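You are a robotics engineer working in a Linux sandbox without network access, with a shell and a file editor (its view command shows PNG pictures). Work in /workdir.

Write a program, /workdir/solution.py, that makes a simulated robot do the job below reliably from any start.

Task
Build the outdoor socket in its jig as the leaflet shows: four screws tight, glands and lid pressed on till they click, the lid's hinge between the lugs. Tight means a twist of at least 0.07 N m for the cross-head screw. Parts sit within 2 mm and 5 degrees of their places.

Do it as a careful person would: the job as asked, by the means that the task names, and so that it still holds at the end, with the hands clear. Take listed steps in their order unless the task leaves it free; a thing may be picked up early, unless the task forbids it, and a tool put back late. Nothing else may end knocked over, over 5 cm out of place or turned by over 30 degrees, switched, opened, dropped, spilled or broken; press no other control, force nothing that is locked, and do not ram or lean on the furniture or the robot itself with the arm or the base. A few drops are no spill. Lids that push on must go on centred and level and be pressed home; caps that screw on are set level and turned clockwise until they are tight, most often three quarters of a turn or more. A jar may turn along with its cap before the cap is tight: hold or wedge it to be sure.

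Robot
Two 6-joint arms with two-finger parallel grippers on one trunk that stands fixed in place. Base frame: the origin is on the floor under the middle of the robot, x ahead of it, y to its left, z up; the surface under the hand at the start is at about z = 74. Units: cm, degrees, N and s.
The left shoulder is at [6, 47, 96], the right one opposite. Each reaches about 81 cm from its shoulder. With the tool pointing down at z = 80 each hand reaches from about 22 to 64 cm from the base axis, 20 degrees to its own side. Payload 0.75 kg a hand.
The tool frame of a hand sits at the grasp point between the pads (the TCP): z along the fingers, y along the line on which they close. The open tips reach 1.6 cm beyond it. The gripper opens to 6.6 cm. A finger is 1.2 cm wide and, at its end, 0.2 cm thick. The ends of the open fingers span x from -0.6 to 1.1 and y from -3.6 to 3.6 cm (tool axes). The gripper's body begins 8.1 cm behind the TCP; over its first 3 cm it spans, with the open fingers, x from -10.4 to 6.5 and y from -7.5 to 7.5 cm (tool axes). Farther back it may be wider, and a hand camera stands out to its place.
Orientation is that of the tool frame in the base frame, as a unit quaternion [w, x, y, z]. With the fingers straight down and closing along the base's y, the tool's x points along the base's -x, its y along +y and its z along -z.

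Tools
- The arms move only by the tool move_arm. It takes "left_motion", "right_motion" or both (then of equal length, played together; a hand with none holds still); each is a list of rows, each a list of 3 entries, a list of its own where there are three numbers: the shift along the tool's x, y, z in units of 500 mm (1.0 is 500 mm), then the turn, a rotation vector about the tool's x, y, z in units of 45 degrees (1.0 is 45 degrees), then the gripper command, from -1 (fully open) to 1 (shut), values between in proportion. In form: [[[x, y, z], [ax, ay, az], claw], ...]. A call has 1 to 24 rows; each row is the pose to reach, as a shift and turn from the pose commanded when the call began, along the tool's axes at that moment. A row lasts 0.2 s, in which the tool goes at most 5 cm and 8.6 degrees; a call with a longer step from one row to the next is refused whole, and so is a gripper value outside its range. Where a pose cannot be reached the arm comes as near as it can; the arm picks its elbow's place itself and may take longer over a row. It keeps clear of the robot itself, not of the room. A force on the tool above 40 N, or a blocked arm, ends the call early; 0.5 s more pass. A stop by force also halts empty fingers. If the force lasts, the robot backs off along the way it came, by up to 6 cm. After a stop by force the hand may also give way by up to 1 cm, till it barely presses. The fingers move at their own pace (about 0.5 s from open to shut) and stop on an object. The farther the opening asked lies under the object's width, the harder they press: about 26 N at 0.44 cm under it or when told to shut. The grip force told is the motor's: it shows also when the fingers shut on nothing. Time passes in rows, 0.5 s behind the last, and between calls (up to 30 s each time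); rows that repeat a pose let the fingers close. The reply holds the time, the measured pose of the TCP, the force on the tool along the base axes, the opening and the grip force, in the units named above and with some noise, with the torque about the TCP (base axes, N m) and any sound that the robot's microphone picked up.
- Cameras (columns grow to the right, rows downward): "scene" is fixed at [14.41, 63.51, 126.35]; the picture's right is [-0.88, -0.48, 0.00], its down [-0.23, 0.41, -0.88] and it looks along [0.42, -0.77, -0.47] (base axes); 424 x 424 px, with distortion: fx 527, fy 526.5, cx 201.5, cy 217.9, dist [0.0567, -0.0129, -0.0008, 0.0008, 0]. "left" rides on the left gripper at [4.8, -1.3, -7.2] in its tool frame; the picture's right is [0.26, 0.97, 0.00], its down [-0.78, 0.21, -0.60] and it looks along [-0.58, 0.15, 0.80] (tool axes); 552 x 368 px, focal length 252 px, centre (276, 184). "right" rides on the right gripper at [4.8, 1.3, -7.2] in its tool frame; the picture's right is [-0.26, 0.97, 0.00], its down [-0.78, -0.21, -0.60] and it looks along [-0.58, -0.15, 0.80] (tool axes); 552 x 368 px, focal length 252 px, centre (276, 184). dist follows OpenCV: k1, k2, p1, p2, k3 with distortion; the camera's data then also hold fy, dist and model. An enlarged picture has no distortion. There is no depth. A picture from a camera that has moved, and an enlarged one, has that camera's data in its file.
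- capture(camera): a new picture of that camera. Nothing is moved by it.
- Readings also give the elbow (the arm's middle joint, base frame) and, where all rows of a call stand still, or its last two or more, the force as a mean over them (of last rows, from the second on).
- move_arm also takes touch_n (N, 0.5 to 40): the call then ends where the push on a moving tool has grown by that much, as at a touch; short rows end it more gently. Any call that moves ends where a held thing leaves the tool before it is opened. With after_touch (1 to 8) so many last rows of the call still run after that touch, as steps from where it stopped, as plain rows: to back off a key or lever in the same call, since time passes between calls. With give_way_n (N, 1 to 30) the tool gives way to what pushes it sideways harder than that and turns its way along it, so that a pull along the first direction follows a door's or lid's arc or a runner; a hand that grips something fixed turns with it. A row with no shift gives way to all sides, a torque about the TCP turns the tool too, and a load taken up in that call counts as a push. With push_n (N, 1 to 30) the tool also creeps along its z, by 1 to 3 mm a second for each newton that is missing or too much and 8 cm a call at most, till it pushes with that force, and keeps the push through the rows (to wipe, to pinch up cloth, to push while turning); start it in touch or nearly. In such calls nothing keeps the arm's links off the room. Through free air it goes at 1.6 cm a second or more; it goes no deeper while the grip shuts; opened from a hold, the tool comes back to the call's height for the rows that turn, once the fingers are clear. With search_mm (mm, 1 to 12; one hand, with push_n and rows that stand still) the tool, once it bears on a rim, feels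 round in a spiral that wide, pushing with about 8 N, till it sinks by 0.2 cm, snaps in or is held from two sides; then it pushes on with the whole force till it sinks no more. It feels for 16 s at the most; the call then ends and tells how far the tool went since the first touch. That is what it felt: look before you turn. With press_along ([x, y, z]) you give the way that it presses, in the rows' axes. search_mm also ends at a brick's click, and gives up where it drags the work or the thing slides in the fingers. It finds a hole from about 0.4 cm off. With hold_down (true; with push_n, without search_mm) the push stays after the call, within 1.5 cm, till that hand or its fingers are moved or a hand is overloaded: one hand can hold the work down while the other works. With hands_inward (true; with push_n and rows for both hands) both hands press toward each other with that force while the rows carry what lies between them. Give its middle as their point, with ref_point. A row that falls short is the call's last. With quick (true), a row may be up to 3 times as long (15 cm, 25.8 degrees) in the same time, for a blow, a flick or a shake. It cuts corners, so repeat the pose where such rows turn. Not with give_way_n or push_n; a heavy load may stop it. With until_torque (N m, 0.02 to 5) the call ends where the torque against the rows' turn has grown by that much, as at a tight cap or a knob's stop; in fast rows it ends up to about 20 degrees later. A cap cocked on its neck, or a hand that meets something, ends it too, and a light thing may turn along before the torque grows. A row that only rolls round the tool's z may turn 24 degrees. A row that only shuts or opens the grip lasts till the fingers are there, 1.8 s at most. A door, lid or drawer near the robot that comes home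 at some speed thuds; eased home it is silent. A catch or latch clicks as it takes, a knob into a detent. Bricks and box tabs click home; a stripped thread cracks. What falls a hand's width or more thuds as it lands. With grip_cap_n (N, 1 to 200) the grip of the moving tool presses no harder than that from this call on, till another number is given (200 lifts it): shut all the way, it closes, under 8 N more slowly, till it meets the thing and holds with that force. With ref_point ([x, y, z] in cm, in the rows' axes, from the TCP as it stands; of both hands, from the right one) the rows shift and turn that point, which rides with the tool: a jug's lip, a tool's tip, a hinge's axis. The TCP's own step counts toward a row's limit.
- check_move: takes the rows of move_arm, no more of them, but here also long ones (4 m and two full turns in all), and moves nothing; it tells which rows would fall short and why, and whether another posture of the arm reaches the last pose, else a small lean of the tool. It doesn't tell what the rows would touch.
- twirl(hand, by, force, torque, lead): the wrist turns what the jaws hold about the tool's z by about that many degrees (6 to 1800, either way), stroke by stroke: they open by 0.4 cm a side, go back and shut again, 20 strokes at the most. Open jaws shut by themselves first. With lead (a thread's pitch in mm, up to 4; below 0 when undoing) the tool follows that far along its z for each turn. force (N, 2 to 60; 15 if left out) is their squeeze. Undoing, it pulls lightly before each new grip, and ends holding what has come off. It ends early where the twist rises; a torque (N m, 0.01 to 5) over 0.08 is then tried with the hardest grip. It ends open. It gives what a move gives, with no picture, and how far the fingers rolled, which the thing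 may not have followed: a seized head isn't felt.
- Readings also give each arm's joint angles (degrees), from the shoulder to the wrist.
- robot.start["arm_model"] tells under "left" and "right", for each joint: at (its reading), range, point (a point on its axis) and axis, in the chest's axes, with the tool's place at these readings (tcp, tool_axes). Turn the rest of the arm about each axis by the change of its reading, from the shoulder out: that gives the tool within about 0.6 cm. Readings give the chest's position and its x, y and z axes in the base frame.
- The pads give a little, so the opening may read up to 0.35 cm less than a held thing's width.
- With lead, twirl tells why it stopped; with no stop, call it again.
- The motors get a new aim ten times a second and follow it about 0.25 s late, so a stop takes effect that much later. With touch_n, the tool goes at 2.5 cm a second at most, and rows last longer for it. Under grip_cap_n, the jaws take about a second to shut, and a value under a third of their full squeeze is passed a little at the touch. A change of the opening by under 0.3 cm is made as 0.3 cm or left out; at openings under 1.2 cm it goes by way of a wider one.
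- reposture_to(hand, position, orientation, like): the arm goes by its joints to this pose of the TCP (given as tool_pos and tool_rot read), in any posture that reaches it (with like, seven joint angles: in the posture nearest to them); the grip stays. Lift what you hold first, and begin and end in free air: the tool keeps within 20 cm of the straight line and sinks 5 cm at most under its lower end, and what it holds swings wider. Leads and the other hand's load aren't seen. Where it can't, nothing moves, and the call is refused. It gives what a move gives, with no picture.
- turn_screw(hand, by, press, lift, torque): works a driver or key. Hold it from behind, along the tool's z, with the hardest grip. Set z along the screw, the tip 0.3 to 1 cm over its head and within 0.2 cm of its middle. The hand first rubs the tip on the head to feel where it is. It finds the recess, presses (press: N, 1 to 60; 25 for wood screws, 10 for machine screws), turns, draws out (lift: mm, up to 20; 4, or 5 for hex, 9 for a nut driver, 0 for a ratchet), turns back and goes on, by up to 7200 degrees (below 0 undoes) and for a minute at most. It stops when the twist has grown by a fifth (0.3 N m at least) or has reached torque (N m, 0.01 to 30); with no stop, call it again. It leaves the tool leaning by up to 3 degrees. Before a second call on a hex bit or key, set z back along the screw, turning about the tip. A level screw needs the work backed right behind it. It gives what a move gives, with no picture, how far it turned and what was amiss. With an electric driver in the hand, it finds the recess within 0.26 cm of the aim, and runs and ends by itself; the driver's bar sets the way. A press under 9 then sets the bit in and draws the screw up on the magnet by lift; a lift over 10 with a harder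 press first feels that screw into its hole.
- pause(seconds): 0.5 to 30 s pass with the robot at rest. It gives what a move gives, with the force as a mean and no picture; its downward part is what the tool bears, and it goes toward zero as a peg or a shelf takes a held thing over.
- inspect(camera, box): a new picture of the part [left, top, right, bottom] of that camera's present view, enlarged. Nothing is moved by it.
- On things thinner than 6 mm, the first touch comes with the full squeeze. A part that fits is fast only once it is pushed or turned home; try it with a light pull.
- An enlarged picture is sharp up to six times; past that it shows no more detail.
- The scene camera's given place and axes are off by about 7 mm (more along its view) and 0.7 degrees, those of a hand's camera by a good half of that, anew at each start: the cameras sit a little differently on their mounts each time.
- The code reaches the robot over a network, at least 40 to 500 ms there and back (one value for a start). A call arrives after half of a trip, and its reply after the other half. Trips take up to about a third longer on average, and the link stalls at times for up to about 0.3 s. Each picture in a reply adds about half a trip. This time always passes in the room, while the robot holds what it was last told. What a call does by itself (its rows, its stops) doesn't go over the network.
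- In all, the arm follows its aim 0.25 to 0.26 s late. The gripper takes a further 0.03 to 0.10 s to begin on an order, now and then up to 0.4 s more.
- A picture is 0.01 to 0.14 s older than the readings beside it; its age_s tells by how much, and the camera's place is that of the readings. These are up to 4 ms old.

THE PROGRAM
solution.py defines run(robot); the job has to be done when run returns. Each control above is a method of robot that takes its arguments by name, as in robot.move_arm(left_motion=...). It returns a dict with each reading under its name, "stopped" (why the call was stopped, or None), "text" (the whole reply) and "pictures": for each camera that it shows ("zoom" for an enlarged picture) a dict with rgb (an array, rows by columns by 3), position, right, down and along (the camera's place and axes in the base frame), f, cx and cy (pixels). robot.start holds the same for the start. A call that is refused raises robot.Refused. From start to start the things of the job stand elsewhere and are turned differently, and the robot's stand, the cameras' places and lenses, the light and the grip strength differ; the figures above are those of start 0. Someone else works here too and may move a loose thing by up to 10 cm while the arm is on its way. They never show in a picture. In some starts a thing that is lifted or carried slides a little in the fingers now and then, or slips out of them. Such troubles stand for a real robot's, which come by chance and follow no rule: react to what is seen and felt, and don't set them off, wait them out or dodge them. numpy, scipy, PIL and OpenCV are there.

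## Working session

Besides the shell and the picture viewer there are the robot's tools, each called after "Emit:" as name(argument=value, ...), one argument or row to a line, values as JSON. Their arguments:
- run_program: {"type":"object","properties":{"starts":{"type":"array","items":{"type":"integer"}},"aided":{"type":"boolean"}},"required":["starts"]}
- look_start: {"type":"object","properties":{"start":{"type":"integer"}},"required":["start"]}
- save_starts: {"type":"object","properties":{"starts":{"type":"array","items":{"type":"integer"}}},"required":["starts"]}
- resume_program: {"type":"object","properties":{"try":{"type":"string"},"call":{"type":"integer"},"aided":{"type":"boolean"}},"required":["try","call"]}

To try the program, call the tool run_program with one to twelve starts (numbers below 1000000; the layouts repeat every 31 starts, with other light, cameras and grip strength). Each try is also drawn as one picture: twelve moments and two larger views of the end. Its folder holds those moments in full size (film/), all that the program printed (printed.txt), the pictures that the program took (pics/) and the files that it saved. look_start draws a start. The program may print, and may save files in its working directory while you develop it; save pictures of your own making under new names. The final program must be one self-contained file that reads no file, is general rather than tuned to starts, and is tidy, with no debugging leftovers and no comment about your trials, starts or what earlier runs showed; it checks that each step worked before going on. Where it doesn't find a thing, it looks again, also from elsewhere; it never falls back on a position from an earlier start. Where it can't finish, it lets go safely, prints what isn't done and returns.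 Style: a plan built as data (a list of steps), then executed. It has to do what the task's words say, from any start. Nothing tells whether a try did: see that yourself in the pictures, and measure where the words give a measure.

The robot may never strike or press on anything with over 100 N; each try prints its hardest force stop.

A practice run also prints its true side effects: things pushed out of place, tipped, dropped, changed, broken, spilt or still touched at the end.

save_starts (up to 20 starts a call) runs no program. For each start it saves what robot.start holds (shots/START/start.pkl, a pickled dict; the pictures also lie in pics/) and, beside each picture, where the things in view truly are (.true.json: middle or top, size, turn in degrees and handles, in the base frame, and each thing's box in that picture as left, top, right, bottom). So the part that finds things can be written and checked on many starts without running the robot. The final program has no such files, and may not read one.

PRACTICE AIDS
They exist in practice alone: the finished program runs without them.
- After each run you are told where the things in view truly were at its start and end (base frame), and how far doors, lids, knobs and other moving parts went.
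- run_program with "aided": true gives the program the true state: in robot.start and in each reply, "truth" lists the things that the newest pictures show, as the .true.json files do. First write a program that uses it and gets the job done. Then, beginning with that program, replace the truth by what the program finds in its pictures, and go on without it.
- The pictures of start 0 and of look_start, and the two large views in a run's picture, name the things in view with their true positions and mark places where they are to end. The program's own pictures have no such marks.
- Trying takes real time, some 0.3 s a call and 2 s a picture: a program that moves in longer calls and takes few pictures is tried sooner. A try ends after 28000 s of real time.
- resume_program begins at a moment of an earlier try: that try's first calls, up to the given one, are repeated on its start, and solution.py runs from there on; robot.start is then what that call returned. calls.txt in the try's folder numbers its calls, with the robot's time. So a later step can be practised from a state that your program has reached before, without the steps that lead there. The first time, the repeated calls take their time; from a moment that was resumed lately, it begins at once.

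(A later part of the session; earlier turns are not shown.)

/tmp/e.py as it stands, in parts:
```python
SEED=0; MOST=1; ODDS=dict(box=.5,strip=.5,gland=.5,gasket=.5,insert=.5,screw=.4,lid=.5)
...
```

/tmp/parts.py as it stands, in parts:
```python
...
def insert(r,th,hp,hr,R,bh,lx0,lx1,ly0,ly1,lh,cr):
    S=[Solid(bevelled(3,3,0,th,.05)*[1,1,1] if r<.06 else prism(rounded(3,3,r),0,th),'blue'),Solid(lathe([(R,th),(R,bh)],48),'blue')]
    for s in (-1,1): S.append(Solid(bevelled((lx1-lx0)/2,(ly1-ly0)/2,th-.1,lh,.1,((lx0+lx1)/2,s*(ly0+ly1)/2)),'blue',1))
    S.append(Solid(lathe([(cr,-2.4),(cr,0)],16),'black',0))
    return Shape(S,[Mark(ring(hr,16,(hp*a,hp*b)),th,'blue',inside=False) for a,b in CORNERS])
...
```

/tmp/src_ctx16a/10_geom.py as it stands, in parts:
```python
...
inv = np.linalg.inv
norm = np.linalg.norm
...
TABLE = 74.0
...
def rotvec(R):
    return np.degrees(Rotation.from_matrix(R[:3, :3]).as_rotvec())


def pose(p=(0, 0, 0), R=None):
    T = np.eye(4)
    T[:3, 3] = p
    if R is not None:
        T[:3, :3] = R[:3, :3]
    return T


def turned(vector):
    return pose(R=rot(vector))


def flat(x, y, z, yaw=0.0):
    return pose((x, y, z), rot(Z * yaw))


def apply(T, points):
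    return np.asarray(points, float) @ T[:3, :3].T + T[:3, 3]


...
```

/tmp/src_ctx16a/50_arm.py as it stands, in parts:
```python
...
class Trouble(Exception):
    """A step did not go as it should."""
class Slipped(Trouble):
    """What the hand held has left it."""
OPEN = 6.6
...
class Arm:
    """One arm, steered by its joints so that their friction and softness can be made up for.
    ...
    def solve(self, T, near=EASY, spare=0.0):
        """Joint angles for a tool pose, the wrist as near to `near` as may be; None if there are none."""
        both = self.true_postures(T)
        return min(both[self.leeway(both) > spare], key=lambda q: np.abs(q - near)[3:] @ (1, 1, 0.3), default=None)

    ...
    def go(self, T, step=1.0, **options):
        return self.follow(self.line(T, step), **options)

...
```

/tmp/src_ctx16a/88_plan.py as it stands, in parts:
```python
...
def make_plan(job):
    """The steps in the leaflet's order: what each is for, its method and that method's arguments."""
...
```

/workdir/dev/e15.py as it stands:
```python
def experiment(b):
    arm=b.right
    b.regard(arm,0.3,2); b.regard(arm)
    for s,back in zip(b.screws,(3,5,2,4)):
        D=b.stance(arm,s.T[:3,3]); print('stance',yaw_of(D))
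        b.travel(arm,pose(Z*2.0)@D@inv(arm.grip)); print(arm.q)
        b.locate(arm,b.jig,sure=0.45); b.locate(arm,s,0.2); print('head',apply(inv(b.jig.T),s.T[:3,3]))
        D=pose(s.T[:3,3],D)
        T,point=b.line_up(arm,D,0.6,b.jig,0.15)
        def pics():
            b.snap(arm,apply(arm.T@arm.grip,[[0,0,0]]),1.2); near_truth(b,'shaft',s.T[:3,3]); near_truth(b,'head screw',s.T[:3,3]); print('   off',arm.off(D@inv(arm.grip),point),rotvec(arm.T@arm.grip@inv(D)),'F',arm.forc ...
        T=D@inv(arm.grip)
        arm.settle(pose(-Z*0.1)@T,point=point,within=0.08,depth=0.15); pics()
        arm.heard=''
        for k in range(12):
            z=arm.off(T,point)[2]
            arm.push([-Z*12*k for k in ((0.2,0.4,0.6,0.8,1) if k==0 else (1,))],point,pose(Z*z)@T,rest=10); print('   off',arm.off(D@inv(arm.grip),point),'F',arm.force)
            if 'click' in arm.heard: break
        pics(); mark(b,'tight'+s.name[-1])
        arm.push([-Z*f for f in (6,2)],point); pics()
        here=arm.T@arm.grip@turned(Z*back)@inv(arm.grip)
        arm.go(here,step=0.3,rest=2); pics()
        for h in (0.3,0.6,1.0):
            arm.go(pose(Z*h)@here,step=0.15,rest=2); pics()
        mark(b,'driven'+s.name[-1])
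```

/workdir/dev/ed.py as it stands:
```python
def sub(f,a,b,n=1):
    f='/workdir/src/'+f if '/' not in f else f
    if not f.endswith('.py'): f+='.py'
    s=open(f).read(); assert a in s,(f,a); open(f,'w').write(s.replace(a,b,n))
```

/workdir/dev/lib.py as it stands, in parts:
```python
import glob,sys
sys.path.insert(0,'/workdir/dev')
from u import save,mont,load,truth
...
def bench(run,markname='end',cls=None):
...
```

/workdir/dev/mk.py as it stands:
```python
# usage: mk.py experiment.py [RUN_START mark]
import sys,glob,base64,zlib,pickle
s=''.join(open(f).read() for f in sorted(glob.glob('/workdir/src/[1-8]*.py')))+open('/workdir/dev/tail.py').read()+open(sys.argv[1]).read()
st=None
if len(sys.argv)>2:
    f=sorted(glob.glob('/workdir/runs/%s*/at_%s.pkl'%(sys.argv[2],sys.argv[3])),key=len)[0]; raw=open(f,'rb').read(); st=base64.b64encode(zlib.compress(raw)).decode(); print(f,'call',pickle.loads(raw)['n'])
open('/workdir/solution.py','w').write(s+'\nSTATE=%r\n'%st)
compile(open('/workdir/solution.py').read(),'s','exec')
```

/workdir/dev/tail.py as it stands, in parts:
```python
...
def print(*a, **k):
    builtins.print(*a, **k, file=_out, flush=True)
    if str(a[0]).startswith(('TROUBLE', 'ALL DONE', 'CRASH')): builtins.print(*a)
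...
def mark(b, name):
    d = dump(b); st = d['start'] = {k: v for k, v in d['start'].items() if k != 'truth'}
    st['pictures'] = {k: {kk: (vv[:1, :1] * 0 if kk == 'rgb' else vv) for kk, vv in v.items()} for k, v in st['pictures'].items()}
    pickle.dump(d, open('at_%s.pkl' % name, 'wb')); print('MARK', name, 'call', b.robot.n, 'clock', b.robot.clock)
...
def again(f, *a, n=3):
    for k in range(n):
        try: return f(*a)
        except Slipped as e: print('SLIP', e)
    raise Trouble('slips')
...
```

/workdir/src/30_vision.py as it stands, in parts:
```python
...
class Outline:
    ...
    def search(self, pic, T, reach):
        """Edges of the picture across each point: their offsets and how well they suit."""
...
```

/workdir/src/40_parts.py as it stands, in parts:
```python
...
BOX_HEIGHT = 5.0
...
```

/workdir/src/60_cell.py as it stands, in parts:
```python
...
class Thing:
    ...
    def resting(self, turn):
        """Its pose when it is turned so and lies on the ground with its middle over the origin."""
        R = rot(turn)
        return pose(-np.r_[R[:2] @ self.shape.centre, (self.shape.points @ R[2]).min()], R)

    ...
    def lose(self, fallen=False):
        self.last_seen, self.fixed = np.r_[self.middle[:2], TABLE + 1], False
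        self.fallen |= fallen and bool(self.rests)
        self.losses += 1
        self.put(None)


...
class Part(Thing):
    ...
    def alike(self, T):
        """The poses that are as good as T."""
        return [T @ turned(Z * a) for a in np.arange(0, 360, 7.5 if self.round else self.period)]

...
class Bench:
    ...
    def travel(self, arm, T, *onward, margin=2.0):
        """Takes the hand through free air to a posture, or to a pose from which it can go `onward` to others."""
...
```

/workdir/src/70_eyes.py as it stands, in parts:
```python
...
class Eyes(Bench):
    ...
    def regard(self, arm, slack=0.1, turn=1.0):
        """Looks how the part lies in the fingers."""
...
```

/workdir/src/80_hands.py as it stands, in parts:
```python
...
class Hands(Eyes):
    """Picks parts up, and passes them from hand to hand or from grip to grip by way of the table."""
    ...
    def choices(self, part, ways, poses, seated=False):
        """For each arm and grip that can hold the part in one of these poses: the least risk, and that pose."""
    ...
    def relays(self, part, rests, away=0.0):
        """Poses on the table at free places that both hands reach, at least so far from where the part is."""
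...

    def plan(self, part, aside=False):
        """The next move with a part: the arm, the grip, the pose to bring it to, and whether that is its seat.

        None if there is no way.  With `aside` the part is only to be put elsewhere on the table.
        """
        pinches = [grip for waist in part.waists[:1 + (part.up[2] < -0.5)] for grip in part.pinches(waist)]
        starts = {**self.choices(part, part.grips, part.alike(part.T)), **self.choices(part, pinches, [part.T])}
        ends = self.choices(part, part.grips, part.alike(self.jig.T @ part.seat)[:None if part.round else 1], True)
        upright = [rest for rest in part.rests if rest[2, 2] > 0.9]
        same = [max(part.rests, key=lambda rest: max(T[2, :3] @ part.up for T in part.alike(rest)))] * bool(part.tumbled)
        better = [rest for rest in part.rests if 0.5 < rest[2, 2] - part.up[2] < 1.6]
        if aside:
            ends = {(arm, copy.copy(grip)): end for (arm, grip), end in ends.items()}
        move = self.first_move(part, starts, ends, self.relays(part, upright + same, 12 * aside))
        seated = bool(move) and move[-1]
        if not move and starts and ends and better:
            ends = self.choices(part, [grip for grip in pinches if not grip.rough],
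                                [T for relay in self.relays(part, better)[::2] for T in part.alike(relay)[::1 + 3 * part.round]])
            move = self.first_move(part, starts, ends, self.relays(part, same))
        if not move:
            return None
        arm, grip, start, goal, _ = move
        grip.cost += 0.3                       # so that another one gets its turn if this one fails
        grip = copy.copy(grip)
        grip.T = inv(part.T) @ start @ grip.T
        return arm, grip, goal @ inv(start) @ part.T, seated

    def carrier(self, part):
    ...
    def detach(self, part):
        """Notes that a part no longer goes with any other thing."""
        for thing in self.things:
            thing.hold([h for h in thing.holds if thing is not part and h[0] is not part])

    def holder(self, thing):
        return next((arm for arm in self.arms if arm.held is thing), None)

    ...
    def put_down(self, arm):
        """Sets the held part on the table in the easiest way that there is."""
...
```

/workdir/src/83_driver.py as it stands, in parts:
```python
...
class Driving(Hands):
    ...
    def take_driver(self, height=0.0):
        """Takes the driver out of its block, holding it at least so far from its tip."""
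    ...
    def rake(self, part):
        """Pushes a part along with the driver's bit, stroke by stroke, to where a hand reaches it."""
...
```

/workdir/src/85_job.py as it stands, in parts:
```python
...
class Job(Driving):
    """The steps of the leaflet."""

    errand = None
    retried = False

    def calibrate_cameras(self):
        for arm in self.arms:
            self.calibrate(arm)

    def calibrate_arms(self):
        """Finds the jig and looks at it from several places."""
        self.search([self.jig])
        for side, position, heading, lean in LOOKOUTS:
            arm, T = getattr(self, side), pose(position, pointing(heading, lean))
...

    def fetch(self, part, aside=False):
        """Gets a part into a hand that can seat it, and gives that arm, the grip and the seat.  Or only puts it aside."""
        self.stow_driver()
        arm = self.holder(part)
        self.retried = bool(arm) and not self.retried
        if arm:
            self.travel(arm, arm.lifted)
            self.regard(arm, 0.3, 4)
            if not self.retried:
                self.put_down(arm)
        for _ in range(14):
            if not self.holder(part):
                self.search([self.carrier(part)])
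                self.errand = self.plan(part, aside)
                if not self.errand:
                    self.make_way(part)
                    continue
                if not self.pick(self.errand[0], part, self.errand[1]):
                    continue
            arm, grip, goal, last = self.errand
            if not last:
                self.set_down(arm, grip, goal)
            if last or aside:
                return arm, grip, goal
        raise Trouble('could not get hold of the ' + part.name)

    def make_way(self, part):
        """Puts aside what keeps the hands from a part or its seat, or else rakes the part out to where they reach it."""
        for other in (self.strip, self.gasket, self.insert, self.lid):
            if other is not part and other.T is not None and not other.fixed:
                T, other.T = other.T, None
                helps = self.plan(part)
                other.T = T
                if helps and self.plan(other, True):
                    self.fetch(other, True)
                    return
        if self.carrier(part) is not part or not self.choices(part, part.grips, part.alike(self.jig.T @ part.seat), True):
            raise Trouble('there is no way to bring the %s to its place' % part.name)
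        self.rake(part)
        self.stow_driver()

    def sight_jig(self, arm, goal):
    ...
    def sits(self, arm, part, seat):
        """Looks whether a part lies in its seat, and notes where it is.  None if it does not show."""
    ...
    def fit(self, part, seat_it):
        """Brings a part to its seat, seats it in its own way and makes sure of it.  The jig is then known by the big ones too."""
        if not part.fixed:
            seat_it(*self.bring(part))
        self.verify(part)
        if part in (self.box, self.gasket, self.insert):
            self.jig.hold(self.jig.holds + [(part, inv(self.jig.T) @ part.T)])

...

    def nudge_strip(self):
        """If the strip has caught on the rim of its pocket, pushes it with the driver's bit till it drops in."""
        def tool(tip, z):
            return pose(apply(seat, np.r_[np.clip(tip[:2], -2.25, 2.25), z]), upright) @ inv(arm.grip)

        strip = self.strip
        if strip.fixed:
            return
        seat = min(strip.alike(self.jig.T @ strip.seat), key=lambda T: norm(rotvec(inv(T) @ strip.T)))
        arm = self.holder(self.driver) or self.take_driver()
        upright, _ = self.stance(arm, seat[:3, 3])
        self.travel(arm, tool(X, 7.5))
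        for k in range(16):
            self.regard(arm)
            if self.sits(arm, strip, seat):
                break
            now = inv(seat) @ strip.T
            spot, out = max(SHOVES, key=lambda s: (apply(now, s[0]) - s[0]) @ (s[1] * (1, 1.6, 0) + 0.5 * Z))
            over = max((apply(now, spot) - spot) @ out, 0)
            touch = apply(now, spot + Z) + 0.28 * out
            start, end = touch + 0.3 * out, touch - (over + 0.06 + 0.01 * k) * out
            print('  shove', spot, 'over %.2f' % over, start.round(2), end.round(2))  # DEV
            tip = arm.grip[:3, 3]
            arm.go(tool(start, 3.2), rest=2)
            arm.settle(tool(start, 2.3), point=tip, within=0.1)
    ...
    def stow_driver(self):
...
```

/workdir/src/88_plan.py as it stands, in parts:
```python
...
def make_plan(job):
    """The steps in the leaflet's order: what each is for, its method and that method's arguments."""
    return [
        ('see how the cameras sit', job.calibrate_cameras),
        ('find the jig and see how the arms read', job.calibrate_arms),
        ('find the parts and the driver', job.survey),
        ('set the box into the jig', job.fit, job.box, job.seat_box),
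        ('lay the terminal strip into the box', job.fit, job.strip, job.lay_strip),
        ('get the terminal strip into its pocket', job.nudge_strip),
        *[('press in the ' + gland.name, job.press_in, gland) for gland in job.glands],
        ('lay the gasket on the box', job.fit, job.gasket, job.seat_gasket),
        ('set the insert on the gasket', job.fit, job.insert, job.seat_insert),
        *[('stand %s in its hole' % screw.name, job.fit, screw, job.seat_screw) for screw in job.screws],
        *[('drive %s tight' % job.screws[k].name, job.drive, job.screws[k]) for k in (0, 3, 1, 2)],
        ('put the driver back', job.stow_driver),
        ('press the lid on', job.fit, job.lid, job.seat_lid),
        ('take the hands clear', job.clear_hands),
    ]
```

```bash
cd /workdir; export OMP_NUM_THREADS=1 OPENBLAS_NUM_THREADS=1; cat > /tmp/p.py <<'E'
import sys,re; sys.path.insert(0,'/workdir/dev')
from ed import sub
sub('80_hands','''    def plan(self, part, aside=False):
        """The next move with a part: the arm, the grip, the pose to bring it to, and whether that is its seat.

        None if there is no way.  With `aside` the part is only to be put elsewhere on the table.
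        """''','''    def plan(self, part, aside=False, goals=()):
        """The next move with a part: the arm, the grip, the pose to bring it to, and whether that is the last move.

        None if there is no way.  The part is to go to its seat, or to one of the `goals`, or `aside` on the table.
        """''')
sub('80_hands','''        ends = self.choices(part, part.grips, part.alike(self.jig.T @ part.seat)[:None if part.round else 1], True)
''','''        ends = self.choices(part, part.grips, goals or part.alike(self.jig.T @ part.seat)[:None if part.round else 1], not goals)
''')
sub('80_hands','''        seated = bool(move) and move[-1]
''','''        last = bool(move) and move[-1]
''')
sub('80_hands','@ part.T, seated\n','@ part.T, last\n')
sub('85_job','''    def fetch(self, part, aside=False):
        """Gets a part into a hand that can seat it, and gives that arm, the grip and the seat.  Or only puts it aside."""
''','''    def fetch(self, part, aside=False, goals=()):
        """Gets a part into a hand that can take it to its seat or a goal; gives the arm, grip and pose.  Or puts it aside."""
''')
sub('85_job','''                self.put_down(arm)
        for _ in range(14):''','''                self.put_down(arm)
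                if not arm.held and part.T is not None:
                    part.lose()
        for _ in range(14):''')
sub('85_job','''                self.errand = self.plan(part, aside)
                if not self.errand:
''','''                self.errand = self.plan(part, aside, goals)
                if not self.errand and goals:
                    break
                if not self.errand:
''')
sub('85_job','''        self.rake(part)
        self.stow_driver()
''','''        if part in self.screws:
            part.lose()
            raise Trouble('no hand gets at ' + part.name)
        self.rake(part)
        self.stow_driver()
''')
sub('85_job','''    def nudge_strip(self):
        """If the strip has caught on the rim of its pocket, pushes it with the driver's bit till it drops in."""
        def tool(tip, z):
            return pose(apply(seat, np.r_[np.clip(tip[:2], -2.25, 2.25), z]), upright) @ inv(arm.grip)

        strip = self.strip
        if strip.fixed:
            return
        seat = min(strip.alike(self.jig.T @ strip.seat), key=lambda T: norm(rotvec(inv(T) @ strip.T)))
        arm = self.holder(self.driver) or self.take_driver()
''','''    def strip_astray(self):
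        """How far the strip is turned from its seat if it lies in the box, as it must if it shows nowhere; else None."""
        strip, seat = self.strip, self.jig.T @ self.strip.seat
        if self.holder(strip) or not self.box.fixed:
            return None
        with contextlib.suppress(Trouble):
            self.search([strip])
        if strip.T is None:
            return 180 if norm((strip.last_seen - seat[:3, 3])[:2]) < 9 else None
        if norm((strip.middle - seat[:3, 3])[:2]) < 3:
            return min(norm(rotvec(inv(T) @ strip.T)) for T in strip.alike(seat))
        return None

    def empty_box(self):
        """Takes the box out of the jig and tips the strip out of it, low over the table."""
        box, strip = self.box, self.strip
        self.detach(box)
        box.fixed, strip.T, strip.fallen, strip.losses, self.shoves = False, None, True, 0, 0
        tipped = [pose(Z * 2.5) @ box.resting(128 * axis) for axis in (X, Y)]
        arm, _, T = self.fetch(box, goals=[T for relay in self.relays(box, tipped) for T in box.alike(relay)])
        tool = T @ inv(arm.grip)
        strip.last_seen = np.r_[apply(T, Z * BOX_HEIGHT)[:2], TABLE + 1]
        self.travel(arm, pose(Z * 3) @ tool, tool)
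        arm.go(tool, rest=8)
        strip.T = pose(strip.last_seen)
        self.put_down(arm)
        strip.lose()

    def place_strip(self):
        """Gets the strip into its pocket.  If it has come to lie in the box the wrong way, it is first tipped out again."""
        astray = self.strip_astray()
        if astray is not None and (astray > 40 or self.shoves > 20):
            self.empty_box()
            astray = None
        if self.box not in dict(self.jig.holds):
            self.fit(self.box, self.seat_box)
        if astray is None:
            self.fit(self.strip, self.lay_strip)
        if not self.strip.fixed:
            self.nudge_strip()

    def nudge_strip(self):
        """Pushes the strip, which has caught on the rim of its pocket, with the driver's bit till it drops in."""
        def tool(tip, z):
            return pose(apply(seat, np.r_[np.clip(tip[:2], -2.25, 2.25), z]), upright) @ inv(arm.grip)

        strip = self.strip
        seat = min(strip.alike(self.jig.T @ strip.seat), key=lambda T: norm(rotvec(inv(T) @ strip.T)))
        arm = self.holder(self.driver) or self.take_driver()
''')
sub('85_job','''        for k in range(16):
            self.regard(arm)
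            if self.sits(arm, strip, seat):
                break
''','''        for k in range(12):
            self.regard(arm)
            if self.sits(arm, strip, seat):
                break
            self.shoves += 1
''')
sub('85_job','''    retried = False
''','''    retried = False
    shoves = 0
''')
sub('88_plan','''        ('lay the terminal strip into the box', job.fit, job.strip, job.lay_strip),
        ('get the terminal strip into its pocket', job.nudge_strip),
''','''        ('lay the terminal strip into its pocket', job.place_strip),
''')
E
python3 /tmp/p.py; cat > /tmp/t.py <<'E'
import sys; sys.path.insert(0,'/workdir/dev')
from lib import *
for run in ('063_start141','062_start3','062_start9','062_start25','063_start137'):
    try: b=bench(run,'s4')
    except Exception as e: print(run,e); continue
    box=b.box; b.detach(box); box.fixed=False; t0=time.time()
    tipped = [pose(Z * 2.5) @ box.resting(128 * axis) for axis in (X, Y)]
    r=b.plan(box,False,[T for relay in b.relays(box, tipped) for T in box.alike(relay)])
    print(run,b.jig.T[:2,3],r and (r[0].side,r[1].lean,r[1].flipped,r[2][:3,3],r[2][2,2],r[3]),'%.0fs'%(time.time()-t0))
    if r and not r[3]:
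        box.T=r[2]; r=b.plan(box,False,[T for relay in b.relays(box, tipped) for T in box.alike(relay)])
        print('   then',r and (r[0].side,r[1].lean,r[1].flipped,r[2][:3,3],r[2][2,2],r[3]))
E
ls runs | grep ^062 | tr '\n' ' '; python3 /tmp/t.py
```

```text
062_start13 062_start131 062_start132 062_start133 062_start134 062_start135 062_start14 062_start16 062_start17 062_start18 062_start6 062_start7 063_start141 [51.126 -4.855] ('right', 15, True, array([29., -9., 74.]), np.float64(1.0), False) 3s
   then ('left', 52, True, array([28.015, -4.706, 81.942]), np.float64(-0.6156614753256584), True)
062_start3 list index out of range
062_start9 list index out of range
062_start25 list index out of range
063_start137 [50.229 -4.68 ] ('right', 15, True, array([29., -9., 74.]), np.float64(1.0), False) 3s
   then ('left', 52, True, array([ 29.   , -13.97 ,  81.942]), np.float64(-0.6156614753256583), True)
```

```bash
cd /workdir; export OMP_NUM_THREADS=1 OPENBLAS_NUM_THREADS=1; cat > /tmp/p.py <<'E'
import sys,re; sys.path.insert(0,'/workdir/dev')
from ed import sub
sub('85_job','''            return 180 if norm((strip.last_seen - seat[:3, 3])[:2]) < 9 else None
''','''            return 180
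''')
sub('85_job','''        arm, _, T = self.fetch(box, goals=[T for relay in self.relays(box, tipped) for T in box.alike(relay)])
        tool = T @ inv(arm.grip)
        strip.last_seen = np.r_[apply(T, Z * BOX_HEIGHT)[:2], TABLE + 1]
        self.travel(arm, pose(Z * 3) @ tool, tool)
        arm.go(tool, rest=8)
        strip.T = pose(strip.last_seen)
        self.put_down(arm)
        strip.lose()
''','''        try:
            arm, _, T = self.fetch(box, goals=[T for relay in self.relays(box, tipped) for T in box.alike(relay)])
            tool = T @ inv(arm.grip)
            self.travel(arm, pose(Z * 3) @ tool, tool)
            arm.go(tool, rest=8)
            strip.T = flat(*apply(T, Z * BOX_HEIGHT)[:2], TABLE)
            arm.go(pose(Z * 3) @ tool)
        finally:
            if self.holder(box):
                self.put_down(self.holder(box))
        strip.lose()
''')
sub('85_job','''        box.fixed, strip.T, strip.fallen, strip.losses, self.shoves = False, None, True, 0, 0
''','''        box.fixed, self.shoves = False, 0
        strip.T, strip.last_seen, strip.fallen, strip.losses = None, box.middle, True, 0
''')
E
python3 /tmp/p.py; cat > dev/stress.py <<'E'
# drops parts on purpose, to try the recovery.  Header: SEED, MOST, ODDS, LATE (share of drops that come over the seat), UPTO, CAP
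class Capped(Exception): pass
def experiment(b):
    import time,traceback,collections
    rng=np.random.default_rng(int(abs(b.robot.start['left_wrist_force'][0])*1000+b.robot.start['left_tool_pos'][0]*100+b.robot.start['right_tool_pos'][2]*1e4)+SEED)
    drops=collections.Counter(); _send=Arm.send; _pick=Hands.pick; _bring=Job.bring; began=[0]
    kind=lambda part: part.name.split()[-1] if 'screw' not in part.name else 'screw'
    def pick(self,arm,part,grip):
        arm.fuse=None
        r=_pick(self,arm,part,grip)
        if r and drops[part.name]<MOST and rng.random()<ODDS.get(kind(part),0):
            arm.fuse=int(rng.integers(0,22))
        return r
    def drop(self,aims,k,**o):
        part,claw,self.fuse=self.held,self.claw,None; drops[part.name]+=1
        _send(self,aims[:k+1],0)
        self.held=None; self.claw=float(np.clip(1-2*(self.width+0.7)/OPEN,-1,1))
        print('DROP',part.name,(self.T@self.grip)[:3,3])
        _send(self,aims[k:k+4],1); self.claw=claw; _send(self,[self.aim],3)
        part.T=self.T@self.grip; part.lose(True); raise Slipped('dropped '+part.name)
    def bring(self,part):
        arm,grip,seat=r=_bring(self,part)
        if drops[part.name]<MOST and rng.random()<LATE.get(kind(part),0):
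            d=SPREAD.get(kind(part),3); T=pose(np.r_[rng.uniform(-d,d,2),rng.uniform(1.5,4)])@arm.T@arm.grip@turned(rng.uniform(-1,1,3)*(10,10,20))@inv(arm.grip)
            if arm.solve(T,arm.q) is not None: arm.go(T,rest=2)
            drop(arm,[arm.aim]*4,0)
        return r
    def send(self,aims,rest=1,**o):
        if b.robot.n-began[0]>CAP: raise Capped()
        if self.held and self.held is not b.driver and getattr(self,'fuse',None) is not None and len(aims)>1:
            if self.fuse<len(aims): drop(self,aims,self.fuse)
            self.fuse-=len(aims)
        return _send(self,aims,rest,**o)
    Arm.send=send; Hands.pick=pick; Job.bring=bring
    for k,(task,step,*args) in enumerate(make_plan(b)):
        if k<(b.extra or 0) or 13<=k<=17 or k>UPTO: continue
        b.extra=k; mark(b,'s%d'%k); print('STEP',k,task); t0=time.process_time(); began[0]=b.robot.n
        for attempt in range(7):
            try: step(*args); break
            except (Trouble,b.robot.Refused) as e: print('TROUBLE in' if 'dropped' not in str(e) else 'trouble in',k,task,':',e)
            except Capped: print('TROUBLE: capped in',k); return
            if time.process_time()-t0>CAP*1.5: print('TROUBLE: slow in',k); return
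        else: print('TROUBLE: gave up; drops',sum(drops.values())); return
        print('CPU %.0f'%(time.process_time()-t0))
    print('ALL DONE; drops',sum(drops.values()))
E
(echo "SEED=0; MOST=1; ODDS=dict(gland=.8); LATE=dict(strip=.6); SPREAD=dict(strip=1.5); UPTO=6; CAP=420"; cat dev/stress.py) > /tmp/e.py; python3 dev/mk.py /tmp/e.py
```

```text
(no output)
```

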